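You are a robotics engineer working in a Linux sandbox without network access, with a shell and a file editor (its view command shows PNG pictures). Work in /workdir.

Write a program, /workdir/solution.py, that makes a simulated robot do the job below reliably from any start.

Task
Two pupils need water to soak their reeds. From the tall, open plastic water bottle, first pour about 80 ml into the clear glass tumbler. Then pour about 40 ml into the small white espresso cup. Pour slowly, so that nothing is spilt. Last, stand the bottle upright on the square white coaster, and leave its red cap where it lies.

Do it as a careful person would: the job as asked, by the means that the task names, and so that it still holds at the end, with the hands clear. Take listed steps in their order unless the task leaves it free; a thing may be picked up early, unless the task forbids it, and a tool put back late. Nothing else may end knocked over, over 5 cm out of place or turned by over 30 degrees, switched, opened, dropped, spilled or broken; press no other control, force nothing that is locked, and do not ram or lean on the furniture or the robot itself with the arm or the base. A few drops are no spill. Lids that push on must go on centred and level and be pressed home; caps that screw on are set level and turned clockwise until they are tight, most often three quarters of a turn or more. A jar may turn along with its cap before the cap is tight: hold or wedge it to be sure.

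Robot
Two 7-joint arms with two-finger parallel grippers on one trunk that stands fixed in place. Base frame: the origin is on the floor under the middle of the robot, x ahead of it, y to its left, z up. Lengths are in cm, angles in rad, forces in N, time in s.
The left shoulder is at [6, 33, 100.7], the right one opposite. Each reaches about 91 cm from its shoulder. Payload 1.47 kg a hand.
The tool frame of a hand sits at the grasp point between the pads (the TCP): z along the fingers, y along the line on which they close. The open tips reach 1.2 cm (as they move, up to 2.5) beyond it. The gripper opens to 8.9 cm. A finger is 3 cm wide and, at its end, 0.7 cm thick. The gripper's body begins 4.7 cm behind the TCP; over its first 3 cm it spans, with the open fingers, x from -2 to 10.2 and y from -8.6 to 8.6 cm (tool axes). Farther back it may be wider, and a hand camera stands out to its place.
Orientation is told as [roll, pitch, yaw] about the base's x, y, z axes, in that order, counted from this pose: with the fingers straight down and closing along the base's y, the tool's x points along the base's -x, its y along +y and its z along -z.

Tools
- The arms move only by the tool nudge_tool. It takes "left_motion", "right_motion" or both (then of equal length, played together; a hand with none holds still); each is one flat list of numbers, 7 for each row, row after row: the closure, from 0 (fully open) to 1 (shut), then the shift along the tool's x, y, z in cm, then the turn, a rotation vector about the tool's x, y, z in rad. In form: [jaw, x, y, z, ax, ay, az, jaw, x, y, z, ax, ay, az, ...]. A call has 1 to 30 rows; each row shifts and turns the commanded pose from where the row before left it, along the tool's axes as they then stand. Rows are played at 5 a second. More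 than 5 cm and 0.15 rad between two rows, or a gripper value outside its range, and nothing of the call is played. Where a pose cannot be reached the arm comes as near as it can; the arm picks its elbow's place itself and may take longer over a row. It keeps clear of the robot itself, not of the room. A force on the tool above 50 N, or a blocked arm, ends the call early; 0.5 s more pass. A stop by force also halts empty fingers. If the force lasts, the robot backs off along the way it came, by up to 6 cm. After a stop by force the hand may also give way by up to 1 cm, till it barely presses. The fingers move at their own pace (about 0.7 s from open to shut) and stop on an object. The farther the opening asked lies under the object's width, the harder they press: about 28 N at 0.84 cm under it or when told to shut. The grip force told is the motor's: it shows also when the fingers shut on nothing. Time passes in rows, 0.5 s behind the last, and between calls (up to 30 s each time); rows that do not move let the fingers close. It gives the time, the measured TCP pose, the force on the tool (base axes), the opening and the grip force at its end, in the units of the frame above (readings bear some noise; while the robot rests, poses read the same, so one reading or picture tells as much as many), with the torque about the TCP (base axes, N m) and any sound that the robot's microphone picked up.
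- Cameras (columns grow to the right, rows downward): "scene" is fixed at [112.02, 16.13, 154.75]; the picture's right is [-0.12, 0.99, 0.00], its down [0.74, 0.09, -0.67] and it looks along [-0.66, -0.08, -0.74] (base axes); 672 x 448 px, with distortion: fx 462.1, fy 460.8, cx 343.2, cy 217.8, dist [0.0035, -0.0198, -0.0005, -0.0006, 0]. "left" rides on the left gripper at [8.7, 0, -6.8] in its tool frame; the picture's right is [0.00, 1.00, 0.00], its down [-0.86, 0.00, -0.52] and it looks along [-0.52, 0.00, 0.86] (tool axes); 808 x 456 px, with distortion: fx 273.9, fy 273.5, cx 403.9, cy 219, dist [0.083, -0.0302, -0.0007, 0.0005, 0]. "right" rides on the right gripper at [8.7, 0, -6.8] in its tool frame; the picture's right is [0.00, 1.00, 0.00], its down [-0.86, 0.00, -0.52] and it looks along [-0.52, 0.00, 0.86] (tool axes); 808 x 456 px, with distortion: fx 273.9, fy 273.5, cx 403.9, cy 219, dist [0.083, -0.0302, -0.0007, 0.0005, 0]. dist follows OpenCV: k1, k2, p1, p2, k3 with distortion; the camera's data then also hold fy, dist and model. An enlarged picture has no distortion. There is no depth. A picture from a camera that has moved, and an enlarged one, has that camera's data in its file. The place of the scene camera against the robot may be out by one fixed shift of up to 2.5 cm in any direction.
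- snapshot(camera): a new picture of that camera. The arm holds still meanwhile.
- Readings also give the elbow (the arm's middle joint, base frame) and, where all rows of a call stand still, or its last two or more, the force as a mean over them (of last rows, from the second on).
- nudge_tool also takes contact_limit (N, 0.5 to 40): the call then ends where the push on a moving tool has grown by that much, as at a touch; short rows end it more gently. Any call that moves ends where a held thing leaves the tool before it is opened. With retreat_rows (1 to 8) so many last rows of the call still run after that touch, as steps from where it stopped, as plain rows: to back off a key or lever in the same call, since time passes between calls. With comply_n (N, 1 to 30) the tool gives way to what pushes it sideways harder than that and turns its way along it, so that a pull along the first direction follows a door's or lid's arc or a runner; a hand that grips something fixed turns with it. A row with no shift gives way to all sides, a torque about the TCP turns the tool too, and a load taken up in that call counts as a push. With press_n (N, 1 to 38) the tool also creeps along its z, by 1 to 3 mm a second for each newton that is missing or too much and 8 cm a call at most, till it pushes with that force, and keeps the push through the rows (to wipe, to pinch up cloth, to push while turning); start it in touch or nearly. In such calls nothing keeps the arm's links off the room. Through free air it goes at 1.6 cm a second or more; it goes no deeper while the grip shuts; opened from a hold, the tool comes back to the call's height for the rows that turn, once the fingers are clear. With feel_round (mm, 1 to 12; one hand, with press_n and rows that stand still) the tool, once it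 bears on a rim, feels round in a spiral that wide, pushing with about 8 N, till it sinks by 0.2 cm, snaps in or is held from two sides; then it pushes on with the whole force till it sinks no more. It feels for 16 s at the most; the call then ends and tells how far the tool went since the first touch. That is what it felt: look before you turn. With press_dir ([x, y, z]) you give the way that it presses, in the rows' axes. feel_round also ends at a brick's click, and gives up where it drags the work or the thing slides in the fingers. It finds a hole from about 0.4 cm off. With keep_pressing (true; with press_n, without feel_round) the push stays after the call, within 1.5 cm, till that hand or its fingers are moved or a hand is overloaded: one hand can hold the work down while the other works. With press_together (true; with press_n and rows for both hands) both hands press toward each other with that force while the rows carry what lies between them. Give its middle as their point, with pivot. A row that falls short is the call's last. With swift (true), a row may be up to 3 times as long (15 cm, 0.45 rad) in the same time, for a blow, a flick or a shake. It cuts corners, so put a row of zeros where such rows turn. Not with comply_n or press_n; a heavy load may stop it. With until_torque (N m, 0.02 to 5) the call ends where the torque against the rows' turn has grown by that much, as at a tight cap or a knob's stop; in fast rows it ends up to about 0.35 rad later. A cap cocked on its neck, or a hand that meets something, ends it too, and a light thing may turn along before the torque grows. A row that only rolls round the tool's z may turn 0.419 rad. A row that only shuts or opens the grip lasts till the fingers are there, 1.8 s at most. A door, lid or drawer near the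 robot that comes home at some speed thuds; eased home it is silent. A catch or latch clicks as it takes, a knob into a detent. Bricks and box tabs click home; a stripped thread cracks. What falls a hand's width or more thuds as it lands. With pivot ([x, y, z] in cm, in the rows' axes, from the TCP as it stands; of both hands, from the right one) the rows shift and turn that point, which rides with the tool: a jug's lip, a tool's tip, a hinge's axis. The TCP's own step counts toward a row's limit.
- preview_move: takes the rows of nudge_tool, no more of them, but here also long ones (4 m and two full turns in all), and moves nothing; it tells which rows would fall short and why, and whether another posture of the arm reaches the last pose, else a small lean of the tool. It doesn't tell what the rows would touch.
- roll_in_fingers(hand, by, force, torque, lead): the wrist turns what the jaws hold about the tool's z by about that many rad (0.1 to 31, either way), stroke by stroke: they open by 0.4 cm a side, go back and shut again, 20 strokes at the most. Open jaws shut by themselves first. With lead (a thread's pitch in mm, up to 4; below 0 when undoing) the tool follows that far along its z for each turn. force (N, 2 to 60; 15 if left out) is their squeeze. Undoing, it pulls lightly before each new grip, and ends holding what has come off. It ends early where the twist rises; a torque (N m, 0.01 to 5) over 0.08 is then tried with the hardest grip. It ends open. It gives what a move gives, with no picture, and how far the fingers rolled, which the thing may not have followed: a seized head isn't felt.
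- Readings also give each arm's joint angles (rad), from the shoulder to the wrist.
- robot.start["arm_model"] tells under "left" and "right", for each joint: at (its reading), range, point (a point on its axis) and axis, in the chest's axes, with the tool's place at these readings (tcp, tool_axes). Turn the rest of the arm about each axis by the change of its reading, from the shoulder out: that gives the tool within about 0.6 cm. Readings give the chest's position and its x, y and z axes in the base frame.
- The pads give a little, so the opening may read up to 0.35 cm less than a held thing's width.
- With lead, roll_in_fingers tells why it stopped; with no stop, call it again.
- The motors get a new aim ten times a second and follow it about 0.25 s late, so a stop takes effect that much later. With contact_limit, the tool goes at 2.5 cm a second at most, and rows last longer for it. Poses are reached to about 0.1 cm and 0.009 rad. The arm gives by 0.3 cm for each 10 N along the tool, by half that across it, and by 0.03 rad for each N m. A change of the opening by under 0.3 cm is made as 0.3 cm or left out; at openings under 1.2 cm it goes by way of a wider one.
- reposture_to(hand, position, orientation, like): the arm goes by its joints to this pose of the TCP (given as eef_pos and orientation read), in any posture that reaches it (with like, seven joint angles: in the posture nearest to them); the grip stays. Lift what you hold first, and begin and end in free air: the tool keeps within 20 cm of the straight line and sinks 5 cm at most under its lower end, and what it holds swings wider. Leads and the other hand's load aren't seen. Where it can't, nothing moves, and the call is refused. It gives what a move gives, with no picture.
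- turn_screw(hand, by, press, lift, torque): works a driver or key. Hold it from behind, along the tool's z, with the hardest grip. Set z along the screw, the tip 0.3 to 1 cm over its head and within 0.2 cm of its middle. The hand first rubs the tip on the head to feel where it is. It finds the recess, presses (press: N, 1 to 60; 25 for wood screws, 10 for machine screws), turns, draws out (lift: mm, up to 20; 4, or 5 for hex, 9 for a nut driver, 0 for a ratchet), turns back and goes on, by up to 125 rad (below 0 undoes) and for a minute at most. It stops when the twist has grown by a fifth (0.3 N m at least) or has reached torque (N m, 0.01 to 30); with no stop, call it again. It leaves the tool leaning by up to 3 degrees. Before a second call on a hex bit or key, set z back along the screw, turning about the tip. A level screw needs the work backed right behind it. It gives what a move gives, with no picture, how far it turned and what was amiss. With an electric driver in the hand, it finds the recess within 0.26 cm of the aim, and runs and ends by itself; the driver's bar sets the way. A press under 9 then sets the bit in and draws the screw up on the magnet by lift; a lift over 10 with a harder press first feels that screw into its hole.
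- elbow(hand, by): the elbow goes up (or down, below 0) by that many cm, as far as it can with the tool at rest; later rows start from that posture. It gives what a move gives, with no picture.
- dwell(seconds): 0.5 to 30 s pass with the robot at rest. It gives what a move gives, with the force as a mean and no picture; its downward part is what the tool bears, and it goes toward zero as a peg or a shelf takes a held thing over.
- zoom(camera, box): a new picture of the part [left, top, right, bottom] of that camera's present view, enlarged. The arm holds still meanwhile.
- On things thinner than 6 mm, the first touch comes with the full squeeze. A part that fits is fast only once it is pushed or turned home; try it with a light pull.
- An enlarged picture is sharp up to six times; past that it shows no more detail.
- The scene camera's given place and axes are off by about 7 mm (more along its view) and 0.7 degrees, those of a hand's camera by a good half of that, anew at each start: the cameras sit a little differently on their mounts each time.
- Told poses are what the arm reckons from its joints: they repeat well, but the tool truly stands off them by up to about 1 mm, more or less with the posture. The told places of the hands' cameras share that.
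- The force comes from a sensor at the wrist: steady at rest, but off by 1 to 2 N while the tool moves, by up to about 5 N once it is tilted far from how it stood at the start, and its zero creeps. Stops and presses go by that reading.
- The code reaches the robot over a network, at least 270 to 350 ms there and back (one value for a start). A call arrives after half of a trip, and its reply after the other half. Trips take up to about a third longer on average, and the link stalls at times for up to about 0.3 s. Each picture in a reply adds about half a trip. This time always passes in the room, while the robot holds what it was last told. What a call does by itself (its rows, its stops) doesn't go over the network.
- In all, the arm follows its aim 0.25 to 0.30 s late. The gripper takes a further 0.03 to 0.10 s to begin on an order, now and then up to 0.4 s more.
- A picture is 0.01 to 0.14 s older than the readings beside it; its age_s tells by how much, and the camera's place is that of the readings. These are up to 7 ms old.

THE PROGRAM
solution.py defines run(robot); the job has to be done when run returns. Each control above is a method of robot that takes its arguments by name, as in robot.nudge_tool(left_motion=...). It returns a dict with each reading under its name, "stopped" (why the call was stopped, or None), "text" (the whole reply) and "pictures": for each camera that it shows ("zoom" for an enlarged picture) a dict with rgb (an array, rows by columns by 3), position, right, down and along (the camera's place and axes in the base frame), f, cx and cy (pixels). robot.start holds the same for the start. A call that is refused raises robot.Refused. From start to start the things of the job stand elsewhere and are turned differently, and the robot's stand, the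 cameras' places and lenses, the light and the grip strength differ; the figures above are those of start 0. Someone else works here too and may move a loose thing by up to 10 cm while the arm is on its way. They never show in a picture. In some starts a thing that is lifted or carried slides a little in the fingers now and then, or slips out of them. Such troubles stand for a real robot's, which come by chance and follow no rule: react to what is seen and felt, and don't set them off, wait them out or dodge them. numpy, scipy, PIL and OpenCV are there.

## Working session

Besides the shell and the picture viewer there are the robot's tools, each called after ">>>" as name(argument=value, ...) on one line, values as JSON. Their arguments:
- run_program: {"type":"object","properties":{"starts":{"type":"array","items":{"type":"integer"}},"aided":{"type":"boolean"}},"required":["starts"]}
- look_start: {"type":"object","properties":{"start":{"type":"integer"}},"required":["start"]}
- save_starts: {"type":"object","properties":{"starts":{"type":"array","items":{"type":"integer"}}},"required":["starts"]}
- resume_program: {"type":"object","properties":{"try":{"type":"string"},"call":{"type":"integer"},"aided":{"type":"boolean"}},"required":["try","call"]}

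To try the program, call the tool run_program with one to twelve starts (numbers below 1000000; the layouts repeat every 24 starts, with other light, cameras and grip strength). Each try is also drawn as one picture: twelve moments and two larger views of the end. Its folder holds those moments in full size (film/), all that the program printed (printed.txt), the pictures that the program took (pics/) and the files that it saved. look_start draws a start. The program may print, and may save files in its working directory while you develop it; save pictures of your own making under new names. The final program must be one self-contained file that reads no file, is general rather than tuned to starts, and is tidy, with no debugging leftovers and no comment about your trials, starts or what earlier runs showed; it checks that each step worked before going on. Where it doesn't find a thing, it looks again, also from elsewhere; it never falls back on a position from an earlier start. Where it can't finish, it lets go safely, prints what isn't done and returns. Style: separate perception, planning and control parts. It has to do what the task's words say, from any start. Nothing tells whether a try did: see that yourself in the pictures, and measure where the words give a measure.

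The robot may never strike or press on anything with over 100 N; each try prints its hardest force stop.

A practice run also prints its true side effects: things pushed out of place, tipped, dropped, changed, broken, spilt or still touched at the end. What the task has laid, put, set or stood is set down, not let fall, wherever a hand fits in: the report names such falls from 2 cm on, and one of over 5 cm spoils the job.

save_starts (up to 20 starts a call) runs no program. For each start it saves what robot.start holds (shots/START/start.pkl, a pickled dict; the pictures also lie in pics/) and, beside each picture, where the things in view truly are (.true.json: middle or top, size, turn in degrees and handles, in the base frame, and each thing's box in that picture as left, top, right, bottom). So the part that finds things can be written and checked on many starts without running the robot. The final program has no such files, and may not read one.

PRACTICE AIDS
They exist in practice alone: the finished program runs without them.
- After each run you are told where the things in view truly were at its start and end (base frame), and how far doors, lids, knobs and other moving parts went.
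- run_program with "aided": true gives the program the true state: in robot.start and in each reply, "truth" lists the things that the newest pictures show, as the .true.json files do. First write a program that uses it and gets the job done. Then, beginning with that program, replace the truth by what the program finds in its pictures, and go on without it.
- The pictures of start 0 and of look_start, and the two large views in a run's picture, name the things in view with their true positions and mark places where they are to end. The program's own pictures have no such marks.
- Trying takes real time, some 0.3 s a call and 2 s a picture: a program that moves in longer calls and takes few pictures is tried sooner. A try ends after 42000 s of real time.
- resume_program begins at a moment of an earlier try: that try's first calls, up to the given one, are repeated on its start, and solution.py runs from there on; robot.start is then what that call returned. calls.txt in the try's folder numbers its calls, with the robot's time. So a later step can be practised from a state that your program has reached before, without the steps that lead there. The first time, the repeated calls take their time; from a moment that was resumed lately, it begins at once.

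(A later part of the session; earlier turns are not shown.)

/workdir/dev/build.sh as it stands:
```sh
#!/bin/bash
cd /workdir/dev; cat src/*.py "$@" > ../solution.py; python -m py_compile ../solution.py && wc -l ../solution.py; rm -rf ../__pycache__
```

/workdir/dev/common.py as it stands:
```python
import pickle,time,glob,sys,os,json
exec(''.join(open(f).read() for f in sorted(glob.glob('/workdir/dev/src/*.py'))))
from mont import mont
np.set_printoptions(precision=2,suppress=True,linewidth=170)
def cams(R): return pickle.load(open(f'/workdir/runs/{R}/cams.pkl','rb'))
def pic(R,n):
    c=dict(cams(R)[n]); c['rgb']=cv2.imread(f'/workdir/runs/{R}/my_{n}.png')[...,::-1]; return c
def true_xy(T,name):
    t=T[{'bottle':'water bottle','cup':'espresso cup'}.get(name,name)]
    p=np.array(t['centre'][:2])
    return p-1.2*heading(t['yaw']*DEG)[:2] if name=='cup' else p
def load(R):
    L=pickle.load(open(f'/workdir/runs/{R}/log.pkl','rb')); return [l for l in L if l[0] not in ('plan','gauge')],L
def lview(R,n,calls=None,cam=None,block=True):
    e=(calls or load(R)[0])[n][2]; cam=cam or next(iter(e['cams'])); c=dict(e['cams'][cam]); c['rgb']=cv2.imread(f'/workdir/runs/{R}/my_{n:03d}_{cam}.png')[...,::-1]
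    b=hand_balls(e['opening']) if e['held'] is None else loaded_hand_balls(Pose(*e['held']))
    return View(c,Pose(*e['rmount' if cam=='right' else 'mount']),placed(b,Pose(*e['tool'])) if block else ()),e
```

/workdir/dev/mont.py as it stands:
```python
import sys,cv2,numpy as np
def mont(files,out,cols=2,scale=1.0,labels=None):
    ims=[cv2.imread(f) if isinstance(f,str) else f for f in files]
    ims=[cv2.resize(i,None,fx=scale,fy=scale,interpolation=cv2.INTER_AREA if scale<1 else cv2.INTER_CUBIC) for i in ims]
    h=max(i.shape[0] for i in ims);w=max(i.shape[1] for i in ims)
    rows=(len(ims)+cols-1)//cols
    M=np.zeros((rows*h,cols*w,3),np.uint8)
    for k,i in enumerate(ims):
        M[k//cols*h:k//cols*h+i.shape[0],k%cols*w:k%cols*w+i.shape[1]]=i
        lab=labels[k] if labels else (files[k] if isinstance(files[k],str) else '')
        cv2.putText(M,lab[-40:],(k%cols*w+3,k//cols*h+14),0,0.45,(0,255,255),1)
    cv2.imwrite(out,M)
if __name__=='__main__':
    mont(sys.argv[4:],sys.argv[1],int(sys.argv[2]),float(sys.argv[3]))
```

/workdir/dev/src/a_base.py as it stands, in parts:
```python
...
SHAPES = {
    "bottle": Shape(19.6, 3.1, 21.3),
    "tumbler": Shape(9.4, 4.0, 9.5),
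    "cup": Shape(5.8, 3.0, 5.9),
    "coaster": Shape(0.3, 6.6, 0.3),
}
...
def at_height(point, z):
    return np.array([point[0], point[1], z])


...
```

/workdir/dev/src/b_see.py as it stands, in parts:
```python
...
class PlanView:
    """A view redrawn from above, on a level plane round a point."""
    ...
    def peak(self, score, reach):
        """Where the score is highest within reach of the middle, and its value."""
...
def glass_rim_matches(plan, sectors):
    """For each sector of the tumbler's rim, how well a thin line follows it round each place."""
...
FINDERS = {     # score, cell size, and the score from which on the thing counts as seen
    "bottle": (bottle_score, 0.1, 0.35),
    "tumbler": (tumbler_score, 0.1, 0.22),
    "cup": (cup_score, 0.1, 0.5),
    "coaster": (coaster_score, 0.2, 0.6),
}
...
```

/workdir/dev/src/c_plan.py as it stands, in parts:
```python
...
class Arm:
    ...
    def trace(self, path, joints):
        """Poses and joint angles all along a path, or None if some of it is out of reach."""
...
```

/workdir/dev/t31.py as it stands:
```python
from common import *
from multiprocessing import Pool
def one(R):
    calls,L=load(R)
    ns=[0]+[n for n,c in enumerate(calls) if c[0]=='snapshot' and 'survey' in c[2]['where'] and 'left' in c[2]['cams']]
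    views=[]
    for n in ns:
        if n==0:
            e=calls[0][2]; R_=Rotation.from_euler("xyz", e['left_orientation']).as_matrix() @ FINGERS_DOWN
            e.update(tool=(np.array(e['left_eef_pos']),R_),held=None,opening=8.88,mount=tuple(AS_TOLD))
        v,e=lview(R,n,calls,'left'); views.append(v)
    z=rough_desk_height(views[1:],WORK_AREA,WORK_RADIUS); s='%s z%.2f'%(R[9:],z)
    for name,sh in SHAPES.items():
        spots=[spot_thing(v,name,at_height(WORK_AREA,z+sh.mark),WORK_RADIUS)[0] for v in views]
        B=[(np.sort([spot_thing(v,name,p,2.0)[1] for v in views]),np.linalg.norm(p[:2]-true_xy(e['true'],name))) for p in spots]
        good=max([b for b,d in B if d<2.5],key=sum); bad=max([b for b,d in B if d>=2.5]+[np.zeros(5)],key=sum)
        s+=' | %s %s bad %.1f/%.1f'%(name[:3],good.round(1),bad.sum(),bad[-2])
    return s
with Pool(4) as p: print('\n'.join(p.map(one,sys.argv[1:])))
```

```bash
cd /workdir/dev && sed "s/^        good=max/        print(name,[(round(d,1),round(b.sum(),1)) for b,d in B]); good=max/" t31.py > t32.py && python t32.py 014_start9 | grep tumb | sed 's/np.float..//g'; cat > t33.py <<'E'
from common import *
for R in sys.argv[1:]:
    calls,L=load(R); s=sum('search' in c[2].get('where',[]) and c[0]=='snapshot' for c in calls); out={'tumbler':[],'cup':[]}
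    for n,c in enumerate(calls):
        w=c[2].get('where',[])
        if c[0]=='snapshot' and 'line_up' in w and 'see_hold' in w:
            ls=[l for l in open(f'/workdir/runs/{R}/trace.txt') if l.startswith('#%d '%n) and 'confirm' in l]
            if not ls: continue
            name=ls[0].split('confirm ')[1].split()[0]
            v,e=lview(R,n,calls); P=at_height(true_xy(e['true'],name),75.08+SHAPES[name].mark)
            f,cell,en=FINDERS[name]; plan=PlanView(v,P,SHAPES[name].radius+4,cell)
            p,sc=plan.peak(glass_rim_matches(plan,1)[0] if name=='tumbler' else f(plan),3.0); out[name].append('%.1f(%.1f)'%(sc/en/.7,np.linalg.norm(p-P)))
    print(R[9:],'searches',s,'T',*out['tumbler'],'C',*out['cup'])
E
python t33.py $(cd ../runs; ls -d 015_* 012_*)
```

```text
tumbler [((2.6), (5.5)), ((0.6), (6.6)), ((0.0), (6.3)), ((0.3), (6.3)), ((0.6), (6.6))]
11 searches 0 T 3.5(0.3) 4.0(0.2) C 2.4(0.3) 2.3(0.2)
26 searches 0 T 3.4(0.4) 4.0(0.3) 4.2(0.3) 3.3(0.4) 4.0(0.2) C 2.5(0.3) 2.6(0.1)
27 searches 0 T 3.4(0.2) 4.5(0.2) C 2.4(0.4) 2.4(0.4)
3 searches 0 T 3.7(0.3) 3.6(0.1) 3.4(0.4) 3.5(0.2) C 2.4(0.2) 2.3(0.1)
4 searches 0 T 3.6(0.3) 3.6(0.3) 4.1(0.1) 3.6(0.3) 4.5(0.2) 3.7(0.3) 4.5(0.1) C 2.1(0.3) 2.1(0.3) 2.4(0.3) 2.3(0.2)
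5 searches 0 T 3.3(0.2) 3.4(0.2) 4.3(0.2) C 2.4(0.3) 2.4(0.3) 2.3(0.4) 2.3(0.3)
24 searches 0 T 3.6(0.4) 3.6(0.3) C 2.4(0.4) 2.3(0.4) 2.4(0.5) 2.2(0.5)
25 searches 0 T 2.9(0.1) 3.8(0.0) C 2.3(0.2) 2.3(0.2) 2.2(0.2) 2.1(0.2)
28 searches 0 T 3.7(0.3) 3.6(0.2) C 2.4(0.3) 2.2(0.2) 2.1(0.3) 2.0(0.3)
29 searches 0 T 3.9(0.2) 4.3(0.2) C 2.3(0.4) 2.2(0.5)
30 searches 0 T 3.3(0.2) 4.0(0.2) 4.3(0.2) 4.0(0.2) 3.8(0.2) 4.1(0.1) 3.5(0.2) 3.8(0.1) C 2.5(0.2) 2.3(0.2)
31 searches 0 T 3.9(0.1) 3.6(0.2) 3.9(0.1) C 2.3(0.2) 2.3(0.1) 2.2(0.3) 2.3(0.2)
32 searches 0 T 3.6(0.1) 4.5(0.2) C 2.5(0.1) 2.5(0.1) 2.3(0.2)
34 searches 0 T 3.8(0.1) 4.4(0.2) C 2.5(0.2) 2.4(0.1)
35 searches 0 T 3.9(0.3) 4.1(0.2) C 2.3(0.3) 2.2(0.3)
```

```bash
cd /workdir/dev && ./build.sh && awk 'length>110{print FNR": "length}' ../solution.py; grep -nE "truth|pickle|open\(|imwrite|start [0-9]|trial" ../solution.py; cp ../solution.py /workdir/dev/final_v1.py
```

```text
1460 ../solution.py
```

>>> run_program(starts=[12,13,14,15,16,17,18,19,20,21,22,23])

```text
start 12: the program ran to its end; ended at 308 s after 117 calls; force stops 0; side effects: none; picture: runs/016_start12/film.png
truly, at the start (base frame, cm): water bottle middle [71.2, -3.8, 85.6], turned 171.0 degrees; tumbler middle [81.9, 4.4, 79.9], turned 140.0 degrees; espresso cup middle [84.5, 20.4, 78.1], turned 168.0 degrees; coaster middle [53.7, -6.4, 75.1], turned 57.0 degrees; glasses case middle [62.6, 3.9, 76.8], turned 53.0 degrees
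truly, at the end (base frame, cm): water bottle middle [53.6, -6.4, 85.9], turned 160.0 degrees; tumbler middle [81.9, 4.4, 79.9], turned 140.0 degrees; espresso cup middle [84.5, 20.4, 78.1], turned 168.0 degrees; coaster middle [53.7, -6.4, 75.1], turned 57.0 degrees; glasses case middle [62.6, 3.9, 76.8], turned 53.0 degrees; cork phone stand middle [60.8, -16.3, 81.6], turned 60.0 degrees; computer mouse middle [73.5, -17.7, 76.8], turned 145.0 degrees
truly, parts that move: black laptop end key slides from 0 (shut) to 2 (open) mm: -0 at the start, -0 to -0 on the way, -0 at the end; black laptop send key slides from 0 (shut) to 2 (open) mm: -0 at the start, -0 to -0 on the way, -0 at the end; black laptop backup key slides from 0 (shut) to 2 (open) mm: -0 at the start, -0 to -0 on the way, -0 at the end; black laptop print key slides from 0 (shut) to 2 (open) mm: -0 at the start, -0 to -0 on the way, -0 at the end; black laptop power button slides from 0 (shut) to 2 (open) mm: -0 at the start, -0 to -0 on the way, -0 at the end; black laptop right key slides from 0 (shut) to 2 (open) mm: -0 at the start, -0 to -0 on the way, -0 at the end; black laptop down key slides from 0 (shut) to 2 (open) mm: -0 at the start, -0 to -0 on the way, -0 at the end; gaming chair left armrest slides from 0 (shut) to 70 (open) mm: -0 at the start, -0 to -0 on the way, -0 at the end
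Done: 80 ml into the tumbler (78 ml poured).
Done: 40 ml into the cup (40 ml poured).
Done: the bottle stood on the coaster.

start 13: the program ran to its end; ended at 224 s after 95 calls; force stops 0; side effects: none; picture: runs/016_start13/film.png
truly, at the start (base frame, cm): water bottle middle [71.6, -0.5, 85.6], turned 25.0 degrees; tumbler middle [91.1, 15.3, 79.9], turned -17.0 degrees; espresso cup middle [83.0, 4.2, 78.1], turned -59.0 degrees; coaster middle [53.7, -6.4, 75.1], turned 57.0 degrees
truly, at the end (base frame, cm): water bottle middle [54.0, -6.7, 85.9], turned 5.0 degrees; tumbler middle [91.1, 15.3, 79.9], turned -17.0 degrees; espresso cup middle [83.0, 4.2, 78.1], turned -59.0 degrees; coaster middle [53.7, -6.4, 75.1], turned 57.0 degrees; glasses case middle [62.6, 3.9, 76.8], turned 53.0 degrees; cork phone stand middle [60.8, -16.3, 81.6], turned 60.0 degrees; computer mouse middle [73.5, -17.7, 76.8], turned 145.0 degrees; bottle cap middle [82.0, -9.9, 75.8], turned 45.0 degrees
truly, parts that move: black laptop end key slides from 0 (shut) to 2 (open) mm: -0 at the start, -0 to -0 on the way, -0 at the end; black laptop send key slides from 0 (shut) to 2 (open) mm: -0 at the start, -0 to -0 on the way, -0 at the end; black laptop backup key slides from 0 (shut) to 2 (open) mm: -0 at the start, -0 to -0 on the way, -0 at the end; black laptop print key slides from 0 (shut) to 2 (open) mm: -0 at the start, -0 to -0 on the way, -0 at the end; black laptop power button slides from 0 (shut) to 2 (open) mm: -0 at the start, -0 to -0 on the way, -0 at the end; black laptop right key slides from 0 (shut) to 2 (open) mm: -0 at the start, -0 to -0 on the way, -0 at the end; gaming chair left armrest slides from 0 (shut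) to 70 (open) mm: -0 at the start, -0 to -0 on the way, -0 at the end; black laptop down key slides from 0 (shut) to 2 (open) mm: -0 at the start, -0 to -0 on the way, -0 at the end
Done: 80 ml into the tumbler (73 ml poured).
Done: 40 ml into the cup (37 ml poured).
Done: the bottle stood on the coaster.

start 14: the program ran to its end; ended at 380 s after 189 calls; force stops 0; side effects: none; picture: runs/016_start14/film.png
truly, at the start (base frame, cm): water bottle middle [65.8, -1.3, 85.6], turned 169.0 degrees; tumbler middle [81.0, 20.9, 79.9], turned 111.0 degrees; espresso cup middle [91.3, 14.8, 78.1], turned -119.0 degrees; coaster middle [50.2, -2.8, 75.1], turned 57.0 degrees; cork phone stand middle [57.3, -12.7, 81.6], turned 60.0 degrees; glasses case middle [59.0, 7.4, 76.8], turned 53.0 degrees
truly, at the end (base frame, cm): water bottle middle [49.9, -2.9, 85.9], turned -180.0 degrees; tumbler middle [81.0, 20.9, 79.9], turned 111.0 degrees; espresso cup middle [91.3, 14.8, 78.1], turned -119.0 degrees; coaster middle [50.2, -2.8, 75.1], turned 57.0 degrees; cork phone stand middle [57.3, -12.7, 81.6], turned 60.0 degrees; glasses case middle [59.0, 7.4, 76.8], turned 53.0 degrees; computer mouse middle [70.0, -14.2, 76.8], turned 145.0 degrees
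truly, parts that move: black laptop print key slides from 0 (shut) to 2 (open) mm: -0 at the start, -0 to -0 on the way, -0 at the end; black laptop backup key slides from 0 (shut) to 2 (open) mm: -0 at the start, -0 to -0 on the way, -0 at the end; black laptop power button slides from 0 (shut) to 2 (open) mm: -0 at the start, -0 to -0 on the way, -0 at the end; black laptop send key slides from 0 (shut) to 2 (open) mm: -0 at the start, -0 to -0 on the way, -0 at the end; black laptop end key slides from 0 (shut) to 2 (open) mm: -0 at the start, -0 to -0 on the way, -0 at the end; black laptop right key slides from 0 (shut) to 2 (open) mm: -0 at the start, -0 to -0 on the way, -0 at the end; black laptop delete key slides from 0 (shut) to 2 (open) mm: -0 at the start, -0 to -0 on the way, -0 at the end; gaming chair left armrest slides from 0 (shut) to 70 (open) mm: -0 at the start, -0 to -0 on the way, -0 at the end
Setback: the bottle slipped out of the fingers.
Done: 80 ml into the tumbler (88 ml poured).
Done: 40 ml into the cup (41 ml poured).
Done: the bottle stood on the coaster.

start 15: the program ran to its end; ended at 228 s after 95 calls; force stops 0; side effects: none; picture: runs/016_start15/film.png
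truly, at the start (base frame, cm): water bottle middle [68.2, -2.1, 85.6], turned 72.0 degrees; tumbler middle [76.2, 6.0, 79.9], turned 39.0 degrees; espresso cup middle [77.8, 19.1, 78.1], turned 111.0 degrees; coaster middle [50.2, -2.8, 75.1], turned 57.0 degrees; cork phone stand middle [57.3, -12.7, 81.6], turned 60.0 degrees; glasses case middle [59.0, 7.4, 76.8], turned 53.0 degrees
truly, at the end (base frame, cm): water bottle middle [50.2, -2.8, 85.9], turned 63.0 degrees; tumbler middle [76.2, 6.0, 79.9], turned 39.0 degrees; espresso cup middle [77.8, 19.1, 78.1], turned 111.0 degrees; coaster middle [50.2, -2.8, 75.1], turned 57.0 degrees; glasses case middle [59.0, 7.4, 76.8], turned 53.0 degrees; cork phone stand middle [57.3, -12.7, 81.6], turned 60.0 degrees; computer mouse middle [70.0, -14.2, 76.8], turned 145.0 degrees
truly, parts that move: black laptop print key slides from 0 (shut) to 2 (open) mm: -0 at the start, -0 to -0 on the way, -0 at the end; black laptop backup key slides from 0 (shut) to 2 (open) mm: -0 at the start, -0 to -0 on the way, -0 at the end; black laptop power button slides from 0 (shut) to 2 (open) mm: -0 at the start, -0 to -0 on the way, -0 at the end; black laptop send key slides from 0 (shut) to 2 (open) mm: -0 at the start, -0 to -0 on the way, -0 at the end; black laptop end key slides from 0 (shut) to 2 (open) mm: -0 at the start, -0 to -0 on the way, -0 at the end; black laptop right key slides from 0 (shut) to 2 (open) mm: -0 at the start, -0 to -0 on the way, -0 at the end; black laptop delete key slides from 0 (shut) to 2 (open) mm: -0 at the start, -0 to -0 on the way, -0 at the end; gaming chair left armrest slides from 0 (shut) to 70 (open) mm: -0 at the start, -0 to -0 on the way, -0 at the end
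Done: 80 ml into the tumbler (81 ml poured).
Done: 40 ml into the cup (39 ml poured).
Done: the bottle stood on the coaster.

start 16: the program ran to its end; ended at 324 s after 148 calls; force stops 0; side effects: none; picture: runs/016_start16/film.png
truly, at the start (base frame, cm): water bottle middle [61.2, 0.3, 85.6], turned -72.0 degrees; tumbler middle [84.8, 18.0, 79.9], turned 56.0 degrees; espresso cup middle [74.1, 25.1, 78.1], turned 4.0 degrees; coaster middle [46.7, 0.7, 75.1], turned 57.0 degrees; cork phone stand middle [53.7, -9.2, 81.6], turned 60.0 degrees
truly, at the end (base frame, cm): water bottle middle [46.9, 0.5, 85.9], turned -46.0 degrees; tumbler middle [84.8, 18.0, 79.9], turned 56.0 degrees; espresso cup middle [74.1, 25.1, 78.1], turned 4.0 degrees; coaster middle [46.7, 0.7, 75.1], turned 57.0 degrees; cork phone stand middle [53.7, -9.2, 81.6], turned 60.0 degrees; glasses case middle [55.5, 10.9, 76.8], turned 53.0 degrees; computer mouse middle [66.5, -10.6, 76.8], turned 145.0 degrees; bottle cap middle [75.0, -2.8, 75.8], turned 45.0 degrees
truly, parts that move: black laptop print key slides from 0 (shut) to 2 (open) mm: -0 at the start, -0 to -0 on the way, -0 at the end; black laptop backup key slides from 0 (shut) to 2 (open) mm: -0 at the start, -0 to -0 on the way, -0 at the end; black laptop power button slides from 0 (shut) to 2 (open) mm: -0 at the start, -0 to -0 on the way, -0 at the end; black laptop send key slides from 0 (shut) to 2 (open) mm: -0 at the start, -0 to -0 on the way, -0 at the end; black laptop end key slides from 0 (shut) to 2 (open) mm: -0 at the start, -0 to -0 on the way, -0 at the end; black laptop right key slides from 0 (shut) to 2 (open) mm: -0 at the start, -0 to -0 on the way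, -0 at the end; black laptop lid turns from 0 (shut) to 130 (open) degrees: 101 at the start, 101 to 101 on the way, 101 at the end; black laptop delete key slides from 0 (shut) to 2 (open) mm: -0 at the start, -0 to -0 on the way, -0 at the end
Done: 80 ml into the tumbler (85 ml poured).
Done: 40 ml into the cup (40 ml poured).
Done: the bottle stood on the coaster.

start 17: the program ran to its end; ended at 228 s after 97 calls; force stops 0; side effects: none; picture: runs/016_start17/film.png
truly, at the start (base frame, cm): water bottle middle [69.1, -5.2, 85.6], turned -44.0 degrees; tumbler middle [84.5, 2.7, 79.9], turned -125.0 degrees; espresso cup middle [82.6, 20.4, 78.1], turned -98.0 degrees; coaster middle [53.7, -6.4, 75.1], turned 57.0 degrees; cork phone stand middle [60.8, -16.3, 81.6], turned 60.0 degrees
truly, at the end (base frame, cm): water bottle middle [53.7, -6.6, 85.9], turned -28.0 degrees; tumbler middle [84.5, 2.7, 79.9], turned -125.0 degrees; espresso cup middle [82.6, 20.4, 78.1], turned -98.0 degrees; coaster middle [53.7, -6.4, 75.1], turned 57.0 degrees; cork phone stand middle [60.8, -16.3, 81.6], turned 60.0 degrees; glasses case middle [62.6, 3.9, 76.8], turned 53.0 degrees; computer mouse middle [73.5, -17.7, 76.8], turned 145.0 degrees
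truly, parts that move: black laptop end key slides from 0 (shut) to 2 (open) mm: -0 at the start, -0 to -0 on the way, -0 at the end; black laptop send key slides from 0 (shut) to 2 (open) mm: -0 at the start, -0 to -0 on the way, -0 at the end; black laptop backup key slides from 0 (shut) to 2 (open) mm: -0 at the start, -0 to -0 on the way, -0 at the end; black laptop print key slides from 0 (shut) to 2 (open) mm: -0 at the start, -0 to -0 on the way, -0 at the end; black laptop power button slides from 0 (shut) to 2 (open) mm: -0 at the start, -0 to -0 on the way, -0 at the end; black laptop right key slides from 0 (shut) to 2 (open) mm: -0 at the start, -0 to -0 on the way, -0 at the end; black laptop enter key slides from 0 (shut) to 2 (open) mm: -0 at the start, -0 to -0 on the way, -0 at the end; black laptop down key slides from 0 (shut) to 2 (open) mm: -0 at the start, -0 to -0 on the way, -0 at the end
Done: 80 ml into the tumbler (75 ml poured).
Done: 40 ml into the cup (37 ml poured).
Done: the bottle stood on the coaster.

start 18: the program ran to its end; ended at 228 s after 96 calls; force stops 0; side effects: none; picture: runs/016_start18/film.png
truly, at the start (base frame, cm): water bottle middle [61.3, -0.5, 85.6], turned -85.0 degrees; tumbler middle [86.7, 21.2, 79.9], turned -70.0 degrees; espresso cup middle [70.1, 19.3, 78.1], turned -156.0 degrees; coaster middle [46.7, 0.7, 75.1], turned 57.0 degrees; glasses case middle [55.5, 10.9, 76.8], turned 53.0 degrees; cork phone stand middle [53.7, -9.2, 81.6], turned 60.0 degrees
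truly, at the end (base frame, cm): water bottle middle [46.6, 0.6, 85.9], turned -28.0 degrees; tumbler middle [86.7, 21.2, 79.9], turned -70.0 degrees; espresso cup middle [70.1, 19.3, 78.1], turned -156.0 degrees; coaster middle [46.7, 0.7, 75.1], turned 57.0 degrees; cork phone stand middle [53.7, -9.2, 81.6], turned 60.0 degrees; glasses case middle [55.5, 10.9, 76.8], turned 53.0 degrees; computer mouse middle [66.5, -10.6, 76.8], turned 145.0 degrees
truly, parts that move: black laptop print key slides from 0 (shut) to 2 (open) mm: -0 at the start, -0 to -0 on the way, -0 at the end; black laptop backup key slides from 0 (shut) to 2 (open) mm: -0 at the start, -0 to -0 on the way, -0 at the end; black laptop power button slides from 0 (shut) to 2 (open) mm: -0 at the start, -0 to -0 on the way, -0 at the end; black laptop send key slides from 0 (shut) to 2 (open) mm: -0 at the start, -0 to -0 on the way, -0 at the end; black laptop end key slides from 0 (shut) to 2 (open) mm: -0 at the start, -0 to -0 on the way, -0 at the end; black laptop right key slides from 0 (shut) to 2 (open) mm: -0 at the start, -0 to -0 on the way, -0 at the end; black laptop lid turns from 0 (shut) to 130 (open) degrees: 101 at the start, 101 to 101 on the way, 101 at the end; black laptop delete key slides from 0 (shut) to 2 (open) mm: -0 at the start, -0 to -0 on the way, -0 at the end
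Done: 80 ml into the tumbler (80 ml poured).
Done: 40 ml into the cup (38 ml poured).
Done: the bottle stood on the coaster.

start 19: the program ran to its end; ended at 368 s after 164 calls; force stops 0; side effects: none; picture: runs/016_start19/film.png
truly, at the start (base frame, cm): water bottle middle [69.2, -3.8, 85.6], turned 148.0 degrees; tumbler middle [77.5, 12.7, 79.9], turned -160.0 degrees; espresso cup middle [86.6, 21.8, 78.1], turned 5.0 degrees; coaster middle [53.7, -6.4, 75.1], turned 57.0 degrees; cork phone stand middle [60.8, -16.3, 81.6], turned 60.0 degrees; glasses case middle [62.6, 3.9, 76.8], turned 53.0 degrees
truly, at the end (base frame, cm): water bottle middle [53.9, -6.3, 85.9], turned 111.0 degrees; tumbler middle [77.5, 12.7, 79.9], turned -160.0 degrees; espresso cup middle [86.6, 21.8, 78.1], turned 5.0 degrees; coaster middle [53.7, -6.4, 75.1], turned 57.0 degrees; cork phone stand middle [60.8, -16.3, 81.6], turned 60.0 degrees; glasses case middle [62.6, 3.9, 76.8], turned 53.0 degrees; computer mouse middle [73.5, -17.7, 76.8], turned 145.0 degrees
truly, parts that move: black laptop end key slides from 0 (shut) to 2 (open) mm: -0 at the start, -0 to -0 on the way, -0 at the end; black laptop send key slides from 0 (shut) to 2 (open) mm: -0 at the start, -0 to -0 on the way, -0 at the end; black laptop backup key slides from 0 (shut) to 2 (open) mm: -0 at the start, -0 to -0 on the way, -0 at the end; black laptop print key slides from 0 (shut) to 2 (open) mm: -0 at the start, -0 to -0 on the way, -0 at the end; black laptop power button slides from 0 (shut) to 2 (open) mm: -0 at the start, -0 to -0 on the way, -0 at the end; black laptop right key slides from 0 (shut) to 2 (open) mm: -0 at the start, -0 to -0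 on the way, -0 at the end; gaming chair left armrest slides from 0 (shut) to 70 (open) mm: -0 at the start, -0 to -0 on the way, -0 at the end
Done: 80 ml into the tumbler (80 ml poured).
Done: 40 ml into the cup (41 ml poured).
Done: the bottle stood on the coaster.

start 20: the program ran to its end; ended at 270 s after 113 calls; force stops 0; side effects: none; picture: runs/016_start20/film.png
truly, at the start (base frame, cm): water bottle middle [70.4, 3.8, 85.6], turned -39.0 degrees; tumbler middle [93.4, 19.6, 79.9], turned -65.0 degrees; espresso cup middle [83.3, 24.5, 78.1], turned -43.0 degrees; coaster middle [49.4, -1.8, 75.1], turned 120.0 degrees; cork phone stand middle [60.8, -9.2, 81.6], turned 60.0 degrees
truly, at the end (base frame, cm): water bottle middle [49.5, -2.0, 85.9], turned -53.0 degrees; tumbler middle [93.4, 19.6, 79.9], turned -65.0 degrees; espresso cup middle [83.3, 24.5, 78.1], turned -43.0 degrees; coaster middle [49.4, -1.8, 75.1], turned 120.0 degrees; cork phone stand middle [60.8, -9.2, 81.6], turned 60.0 degrees; glasses case middle [62.6, 10.9, 76.8], turned 53.0 degrees; computer mouse middle [73.5, -10.6, 76.8], turned 145.0 degrees
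truly, parts that move: black laptop print key slides from 0 (shut) to 2 (open) mm: -0 at the start, -0 to -0 on the way, -0 at the end; black laptop backup key slides from 0 (shut) to 2 (open) mm: -0 at the start, -0 to -0 on the way, -0 at the end; black laptop send key slides from 0 (shut) to 2 (open) mm: -0 at the start, -0 to -0 on the way, -0 at the end; black laptop end key slides from 0 (shut) to 2 (open) mm: -0 at the start, -0 to -0 on the way, -0 at the end; black laptop power button slides from 0 (shut) to 2 (open) mm: -0 at the start, -0 to -0 on the way, -0 at the end; black laptop delete key slides from 0 (shut) to 2 (open) mm: -0 at the start, -0 to -0 on the way, -0 at the end; black laptop right key slides from 0 (shut) to 2 (open) mm: -0 at the start, -0 to -0 on the way, -0 at the end; black laptop down key slides from 0 (shut) to 2 (open) mm: -0 at the start, -0 to -0 on the way, -0 at the end
Done: 80 ml into the tumbler (77 ml poured).
Done: 40 ml into the cup (40 ml poured).
Done: the bottle stood on the coaster.

start 21: the program ran to its end; ended at 260 s after 110 calls; force stops 0; side effects: none; picture: runs/016_start21/film.png
truly, at the start (base frame, cm): water bottle middle [66.3, 0.8, 85.6], turned 84.0 degrees; tumbler middle [90.2, 16.1, 79.9], turned -70.0 degrees; espresso cup middle [76.3, 21.0, 78.1], turned -143.0 degrees; coaster middle [50.2, -2.8, 75.1], turned 57.0 degrees; cork phone stand middle [57.3, -12.7, 81.6], turned 60.0 degrees; glasses case middle [59.0, 7.4, 76.8], turned 53.0 degrees
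truly, at the end (base frame, cm): water bottle middle [50.1, -3.0, 85.9], turned 72.0 degrees; tumbler middle [90.2, 16.1, 79.9], turned -70.0 degrees; espresso cup middle [76.3, 21.0, 78.1], turned -143.0 degrees; coaster middle [50.2, -2.8, 75.1], turned 57.0 degrees; glasses case middle [59.0, 7.4, 76.8], turned 53.0 degrees; cork phone stand middle [57.3, -12.7, 81.6], turned 60.0 degrees; computer mouse middle [70.0, -14.2, 76.8], turned 145.0 degrees
truly, parts that move: black laptop print key slides from 0 (shut) to 2 (open) mm: -0 at the start, -0 to -0 on the way, -0 at the end; black laptop backup key slides from 0 (shut) to 2 (open) mm: -0 at the start, -0 to -0 on the way, -0 at the end; black laptop power button slides from 0 (shut) to 2 (open) mm: -0 at the start, -0 to -0 on the way, -0 at the end; black laptop send key slides from 0 (shut) to 2 (open) mm: -0 at the start, -0 to -0 on the way, -0 at the end; black laptop end key slides from 0 (shut) to 2 (open) mm: -0 at the start, -0 to -0 on the way, -0 at the end; black laptop right key slides from 0 (shut) to 2 (open) mm: -0 at the start, -0 to -0 on the way, -0 at the end; black laptop delete key slides from 0 (shut) to 2 (open) mm: -0 at the start, -0 to -0 on the way, -0 at the end; gaming chair left armrest slides from 0 (shut) to 70 (open) mm: -0 at the start, -0 to -0 on the way, -0 at the end
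Done: 80 ml into the tumbler (74 ml poured).
Done: 40 ml into the cup (40 ml poured).
Done: the bottle stood on the coaster.

start 22: the program ran to its end; ended at 298 s after 126 calls; force stops 0; side effects: none; picture: runs/016_start22/film.png
truly, at the start (base frame, cm): water bottle middle [72.5, -0.9, 85.6], turned 158.0 degrees; tumbler middle [89.7, 14.2, 79.9], turned -145.0 degrees; espresso cup middle [79.5, 7.0, 78.1], turned -78.0 degrees; coaster middle [50.2, -2.8, 75.1], turned 57.0 degrees; glasses case middle [59.0, 7.4, 76.8], turned 53.0 degrees; cork phone stand middle [57.3, -12.7, 81.6], turned 60.0 degrees
truly, at the end (base frame, cm): water bottle middle [50.5, -3.0, 85.9], turned 179.0 degrees; tumbler middle [89.7, 14.2, 79.9], turned -145.0 degrees; espresso cup middle [79.5, 7.0, 78.1], turned -78.0 degrees; coaster middle [50.2, -2.8, 75.1], turned 57.0 degrees; cork phone stand middle [57.3, -12.7, 81.6], turned 60.0 degrees; glasses case middle [59.0, 7.4, 76.8], turned 53.0 degrees; computer mouse middle [70.0, -14.2, 76.8], turned 145.0 degrees
truly, parts that move: black laptop print key slides from 0 (shut) to 2 (open) mm: -0 at the start, -0 to -0 on the way, -0 at the end; black laptop backup key slides from 0 (shut) to 2 (open) mm: -0 at the start, -0 to -0 on the way, -0 at the end; black laptop power button slides from 0 (shut) to 2 (open) mm: -0 at the start, -0 to -0 on the way, -0 at the end; black laptop send key slides from 0 (shut) to 2 (open) mm: -0 at the start, -0 to -0 on the way, -0 at the end; black laptop end key slides from 0 (shut) to 2 (open) mm: -0 at the start, -0 to -0 on the way, -0 at the end; black laptop right key slides from 0 (shut) to 2 (open) mm: -0 at the start, -0 to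 -0 on the way, -0 at the end; black laptop delete key slides from 0 (shut) to 2 (open) mm: -0 at the start, -0 to -0 on the way, -0 at the end; black laptop down key slides from 0 (shut) to 2 (open) mm: -0 at the start, -0 to -0 on the way, -0 at the end
Done: 80 ml into the tumbler (80 ml poured).
Done: 40 ml into the cup (39 ml poured).
Done: the bottle stood on the coaster.

start 23: the program ran to its end; ended at 553 s after 305 calls; force stops 0; side effects: none; picture: runs/016_start23/film.png
truly, at the start (base frame, cm): water bottle middle [67.2, 4.9, 85.6], turned 45.0 degrees; tumbler middle [70.9, 22.7, 79.9], turned 9.0 degrees; espresso cup middle [87.1, 21.0, 78.1], turned 14.0 degrees; coaster middle [46.7, 0.7, 75.1], turned 57.0 degrees; cork phone stand middle [53.7, -9.2, 81.6], turned 60.0 degrees; glasses case middle [55.5, 11.0, 76.8], turned 53.0 degrees
truly, at the end (base frame, cm): water bottle middle [46.7, 0.4, 85.9], turned 53.0 degrees; tumbler middle [70.9, 22.7, 79.9], turned 8.0 degrees; espresso cup middle [87.1, 21.0, 78.1], turned 13.0 degrees; coaster middle [46.7, 0.7, 75.1], turned 57.0 degrees; cork phone stand middle [53.7, -9.2, 81.6], turned 60.0 degrees; glasses case middle [55.5, 11.0, 76.8], turned 53.0 degrees; computer mouse middle [66.5, -10.6, 76.8], turned 145.0 degrees
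truly, parts that move: black laptop print key slides from 0 (shut) to 2 (open) mm: -0 at the start, -0 to -0 on the way, -0 at the end; black laptop backup key slides from 0 (shut) to 2 (open) mm: -0 at the start, -0 to -0 on the way, -0 at the end; black laptop power button slides from 0 (shut) to 2 (open) mm: -0 at the start, -0 to -0 on the way, -0 at the end; black laptop send key slides from 0 (shut) to 2 (open) mm: -0 at the start, -0 to -0 on the way, -0 at the end; black laptop end key slides from 0 (shut) to 2 (open) mm: -0 at the start, -0 to -0 on the way, -0 at the end; black laptop right key slides from 0 (shut) to 2 (open) mm: -0 at the start, -0 to -0 on the way, -0 at the end; black laptop lid turns from 0 (shut) to 130 (open) degrees: 101 at the start, 101 to 101 on the way, 101 at the end; black laptop delete key slides from 0 (shut) to 2 (open) mm: -0 at the start, -0 to -0 on the way, -0 at the end
Done: 80 ml into the tumbler (81 ml poured).
Done: 40 ml into the cup (42 ml poured).
Done: the bottle stood on the coaster.
```

```bash
cd /workdir && cmp solution.py dev/final_v1.py && echo same && ls runs | tail -20 && ls runs/016_start14 && ls runs/016_start14/film && cat runs/016_start14/printed.txt && head -30 runs/016_start14/calls.txt | cut -c1-220
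```

```text
same
015_start25
015_start28
015_start29
015_start30
015_start31
015_start32
015_start34
015_start35
016_start12
016_start13
016_start14
016_start15
016_start16
016_start17
016_start18
016_start19
016_start20
016_start21
016_start22
016_start23
calls.txt
film
film.png
pics
printed.txt
solution.py
00_0s.png
01_22s.png
02_67s.png
03_85s.png
04_108s.png
05_137s.png
06_167s.png
07_197s.png
08_236s.png
09_283s.png
10_334s.png
11_380s.png
Setback: the bottle slipped out of the fingers.
Done: 80 ml into the tumbler (88 ml poured).
Done: 40 ml into the cup (41 ml poured).
Done: the bottle stood on the coaster.
1 3.0 s nudge_tool
2 5.1 s nudge_tool
3 8.9 s reposture_to
4 10.8 s nudge_tool
5 11.1 s snapshot
6 15.4 s nudge_tool
7 15.7 s snapshot
8 22.0 s nudge_tool
9 22.4 s snapshot
10 25.6 s nudge_tool
11 25.9 s snapshot
12 56.4 s snapshot
13 58.1 s nudge_tool
14 60.8 s nudge_tool
15 62.3 s elbow
16 62.6 s snapshot
17 64.3 s nudge_tool
18 64.6 s snapshot
19 67.4 s nudge_tool
20 67.7 s snapshot
21 69.9 s nudge_tool
22 70.2 s snapshot
23 72.4 s nudge_tool
24 72.7 s snapshot
25 74.6 s nudge_tool
26 75.0 s snapshot
27 77.1 s nudge_tool
28 77.4 s snapshot
29 79.2 s nudge_tool
30 80.5 s nudge_tool
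```

```bash
cd /workdir && for d in runs/016_start*; do echo "$d calls=$(wc -l < $d/calls.txt) contact=$(grep -c contact_limit $d/calls.txt) pics=$(ls $d/pics/*.png | wc -l)"; cat $d/printed.txt; done; ls dev dev/src
```

```text
runs/016_start12 calls=117 contact=0 pics=54
Done: 80 ml into the tumbler (78 ml poured).
Done: 40 ml into the cup (40 ml poured).
Done: the bottle stood on the coaster.
runs/016_start13 calls=95 contact=0 pics=42
Done: 80 ml into the tumbler (73 ml poured).
Done: 40 ml into the cup (37 ml poured).
Done: the bottle stood on the coaster.
runs/016_start14 calls=189 contact=0 pics=71
Setback: the bottle slipped out of the fingers.
Done: 80 ml into the tumbler (88 ml poured).
Done: 40 ml into the cup (41 ml poured).
Done: the bottle stood on the coaster.
runs/016_start15 calls=95 contact=0 pics=42
Done: 80 ml into the tumbler (81 ml poured).
Done: 40 ml into the cup (39 ml poured).
Done: the bottle stood on the coaster.
runs/016_start16 calls=148 contact=0 pics=57
Done: 80 ml into the tumbler (85 ml poured).
Done: 40 ml into the cup (40 ml poured).
Done: the bottle stood on the coaster.
runs/016_start17 calls=97 contact=0 pics=42
Done: 80 ml into the tumbler (75 ml poured).
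Done: 40 ml into the cup (37 ml poured).
Done: the bottle stood on the coaster.
runs/016_start18 calls=96 contact=0 pics=42
Done: 80 ml into the tumbler (80 ml poured).
Done: 40 ml into the cup (38 ml poured).
Done: the bottle stood on the coaster.
runs/016_start19 calls=164 contact=0 pics=68
Done: 80 ml into the tumbler (80 ml poured).
Done: 40 ml into the cup (41 ml poured).
Done: the bottle stood on the coaster.
runs/016_start20 calls=113 contact=0 pics=51
Done: 80 ml into the tumbler (77 ml poured).
Done: 40 ml into the cup (40 ml poured).
Done: the bottle stood on the coaster.
runs/016_start21 calls=110 contact=0 pics=50
Done: 80 ml into the tumbler (74 ml poured).
Done: 40 ml into the cup (40 ml poured).
Done: the bottle stood on the coaster.
runs/016_start22 calls=126 contact=0 pics=58
Done: 80 ml into the tumbler (80 ml poured).
Done: 40 ml into the cup (39 ml poured).
Done: the bottle stood on the coaster.
runs/016_start23 calls=305 contact=0 pics=99
Done: 80 ml into the tumbler (81 ml poured).
Done: 40 ml into the cup (42 ml poured).
Done: the bottle stood on the coaster.
dev:
build.sh
common.py
drops.py
dry.py
ed.py
fake.py
final_v1.py
fitflow.py
gather.py
gf.py
lib0.py
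logwrap.py
lv.py
m1.png
m2.png
mont.py
mounts.pkl
p1.py
p2.py
p3.py
pours.py
slips.py
src
t1.py
t10.py
t11.py
t12.py
t13.py
t14.py
t15.py
t16.py
t17.py
t18.py
t19.py
t2.py
t20.py
t21.py
t22.py
t23.py
t24.py
t25.py
t3.py
t30.py
t31.py
t32.py
t33.py
t4.py
t5.py
t6.py
t7.py
t8.py
t9.py
tr.sh
truth.py
uw.py
verify.py
vess.py
vv.py
weak.py

dev/src:
a_base.py
b_see.py
b_see2.py
c_plan.py
d_flow.py
e_hand.py
f_job.py
```

View /workdir/runs/016_start14/film.png

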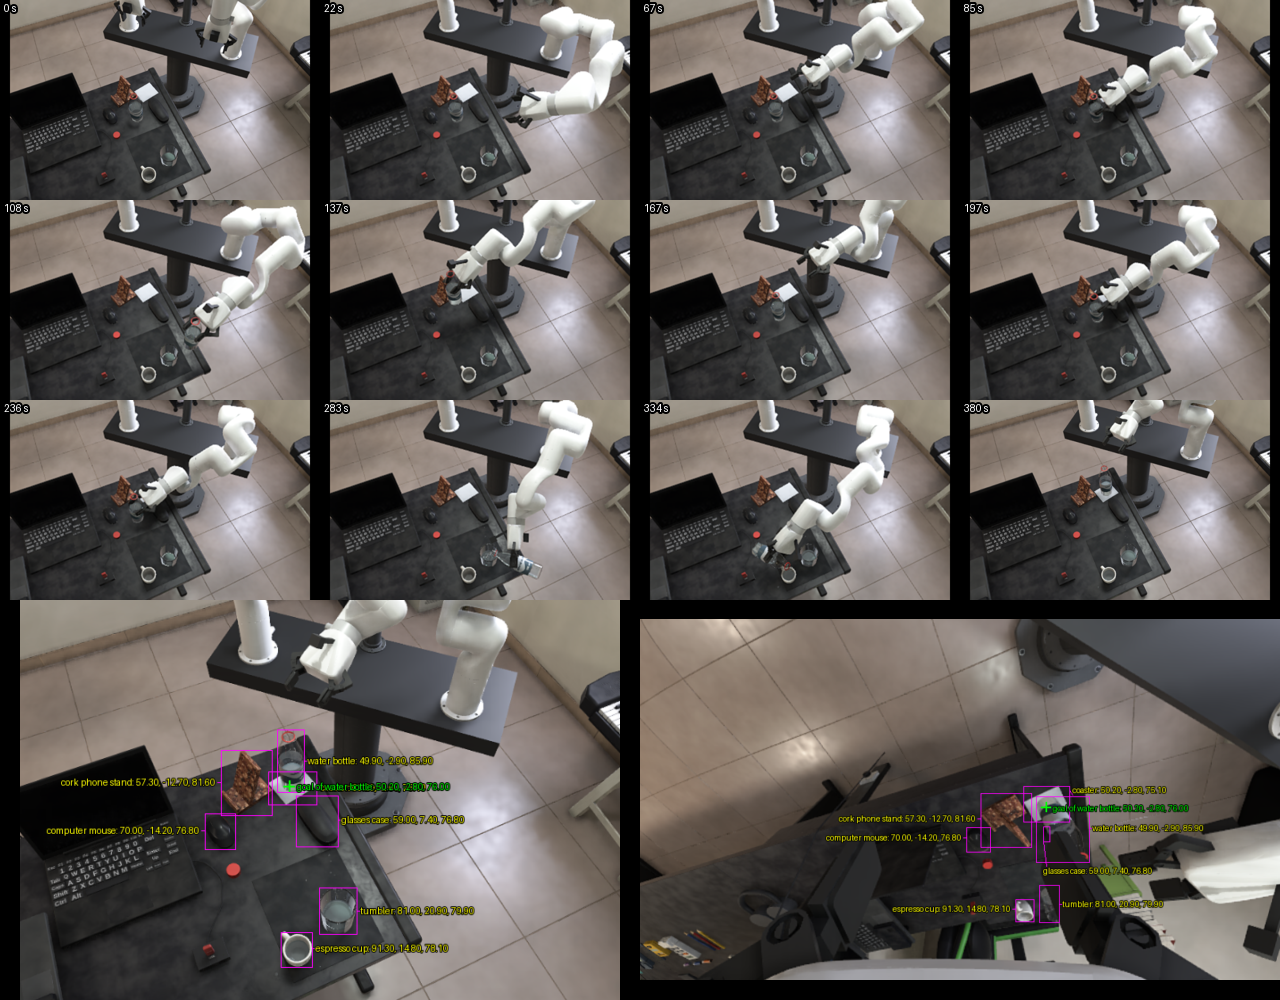

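```bash
cd /workdir && cat dev/vess.py; echo ------; cat dev/vv.py; echo -----; cat dev/verify.py; echo ----; cat dev/build.sh; ls runs/016_start14/pics | head -150 | tr '\n' ' '
```

```text
from common import *
def rz_map(v,name,xy,z0):
    """edge strength for circles (r,z) on the vessel axis, seen through its mouth"""
    top=z0+SHAPES[name].top; P=at_height(xy,z0+SHAPES[name].mark); P=confirm_thing(v,name,P) if confirm_thing(v,name,P) is not None else P
    rin={'cup':2.5,'tumbler':3.6}[name]
    rs=np.arange(1.0,rin+0.15,0.01); zs=np.arange(0.3,SHAPES[name].top-1,0.02); A=all_round(120)
    img=np.log(cv2.GaussianBlur(v.rgb,(0,0),0.8)+20); out=[]; eye=v.camera.p
    for z in zs:
        pts=at_height(P,z0+z)+circle(rs[:,None],0,A)
        s=v.sample(img,pts); g=np.linalg.norm(ndimage.gaussian_filter1d(s,1.5,axis=0,order=1),axis=-1)/0.01
        hit=pts+(eye-pts)*((top-z0-z)/(eye[2]-z0-z))
        vis=(np.linalg.norm(hit[...,:2]-P[:2],axis=-1)<rin)&(v.sample(v.clear,pts)>0.99)
        out.append((g/(g+1.5)*vis).sum(1)/np.maximum(vis.sum(1),50))
    return rs,zs,np.array(out),P
def peaks(rs,zs,M,n=3):
    idx=np.argwhere(M==ndimage.maximum_filter(M,(21,15))); idx=sorted(idx,key=lambda i:-M[tuple(i)])[:n]
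    return [(round(rs[j],2),round(zs[i],2),round(float(M[i,j]),2)) for i,j in idx]
if __name__=='__main__':
  ims=[];lab=[]
  for R,n,name in (('008_start4',79,'tumbler'),('008_start4',81,'tumbler'),('008_start4',87,'tumbler'),('008_start4',158,'tumbler'),('008_start4',98,'cup'),('008_start4',104,'cup'),('008_start4',164,'cup'),('007_start4',80,'cup'),('007_start4',74,'tumbler')):
    v,e=lview(R,n); rs,zs,M,P=rz_map(v,name,true_xy(e['true'],name),75.06); pk=peaks(rs,zs,M); print(R,n,name,np.array(pk).tolist())
    im=v.rgb.astype(np.uint8)[...,::-1].copy()
    for (r,z,_),c in zip(pk,((0,0,255),(0,255,0),(255,0,0))):
        for p in v.project(at_height(P,75.06+z)+circle(r,0,all_round(40))): cv2.circle(im,tuple(np.int32(p.round())),1,c,-1)
    c=np.int32(v.project(at_height(P,79))); x=np.clip(c[0]-230,0,max(0,im.shape[1]-460)); ims.append(im[:,x:x+460]); lab.append(f'{R} {n}')
  mont(ims,'m1.png',3,1.2,lab)
------
from vess import *
ims=[];lab=[]
for R in sys.argv[1:]:
    calls,L=load(R)
    for l in open(f'/workdir/runs/{R}/trace.txt'):
        if 'VERIFY' in l:
            n=int(l.split()[0][1:]); name=l.split()[-1]
            v,e=lview(R,n,calls); rs,zs,M,P=rz_map(v,name,true_xy(e['true'],name),75.1); pk=peaks(rs,zs,M); print(R,n,name,np.array(pk).tolist())
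            im=v.rgb.astype(np.uint8)[...,::-1].copy()
            for (r,z,_),c in zip(pk,((0,0,255),(0,255,0),(255,0,0))):
                for p in v.project(at_height(P,75.1+z)+circle(r,0,all_round(24))): cv2.circle(im,tuple(np.int32(p.round())),2,c,-1)
            c=np.int32(v.project(at_height(P,79))); x=np.clip(c[0]-230,0,max(0,im.shape[1]-460)); ims.append(im[:,x:x+460]); lab.append(f'{R} {n}')
mont(ims,'m1.png',3,0.9,lab)
-----
def _verify(r,j):
    if j.desk is None or j.held is not None: return
    for name in VESSELS:
        P=j.desk.point(name,3); az=azimuth_of(P-j.arm.shoulder)
        for back,up,sw in ((25,31,0.4),(25,31,0.0),(20,33,0.2)):
            pose=viewing_pose(P-back*heading(az-sw)+up*UP,P)
            if j.arm.trace([pose],j.hand.joints):
                j.hand.follow([Pose(at_height(j.hand.aim.p,105),j.hand.aim.R),Pose(at_height(pose.p,max(pose.p[2],103)),pose.R)],15,0.45); v=j.look()
                j.hand.look_closer(v,j.desk.point(name)+circle(SHAPES[name].radius-1,np.array([[0],[SHAPES[name].top]]),all_round(12))); say('VERIFY',name)
                j.hand.look_closer(v,j.desk.point(name)+circle(15,0,all_round(12))); say('DROPS',name)
                break
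after(Job,'report',_verify)
----
#!/bin/bash
cd /workdir/dev; cat src/*.py "$@" > ../solution.py; python -m py_compile ../solution.py && wc -l ../solution.py; rm -rf ../__pycache__
000_left.json 000_left.png 000_right.json 000_right.png 000_scene.json 000_scene.png 007_left.json 007_left.png 009_left.json 009_left.png 012_left.json 012_left.png 014_left.json 014_left.png 015_right.json 015_right.png 021_left.json 021_left.png 023_left.json 023_left.png 026_left.json 026_left.png 028_left.json 028_left.png 030_left.json 030_left.png 033_left.json 033_left.png 035_left.json 035_left.png 047_left.json 047_left.png 050_left.json 050_left.png 052_left.json 052_left.png 053_zoom.json 053_zoom.png 056_left.json 056_left.png 057_zoom.json 057_zoom.png 061_left.json 061_left.png 064_left.json 064_left.png 065_zoom.json 065_zoom.png 067_left.json 067_left.png 071_left.json 071_left.png 074_left.json 074_left.png 092_left.json 092_left.png 094_left.json 094_left.png 096_left.json 096_left.png 098_left.json 098_left.png 101_left.json 101_left.png 103_left.json 103_left.png 105_left.json 105_left.png 114_left.json 114_left.png 126_left.json 126_left.png 130_left.json 130_left.png 132_left.json 132_left.png 134_left.json 134_left.png 137_left.json 137_left.png 139_left.json 139_left.png 141_left.json 141_left.png 143_left.json 143_left.png 154_left.json 154_left.png 156_left.json 156_left.png 159_left.json 159_left.png 160_zoom.json 160_zoom.png 162_left.json 162_left.png 163_zoom.json 163_zoom.png 167_left.json 167_left.png 169_left.json 169_left.png 170_zoom.json 170_zoom.png 172_left.json 172_left.png 177_left.json 177_left.png 179_left.json 179_left.png 180_zoom.json 180_zoom.png 183_left.json 183_left.png 184_zoom.json 184_zoom.png 187_left.json 187_left.png 190_left.json 190_left.png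 192_left.json 192_left.png 196_left.json 196_left.png 199_left.json 199_left.png 200_zoom.json 200_zoom.png 202_left.json 202_left.png 203_zoom.json 203_zoom.png 206_right.json 206_right.png 207_left.json 207_left.png 209_right.json 209_right.png 210_left.json 210_left.png 221_left.json 221_left.png 
```

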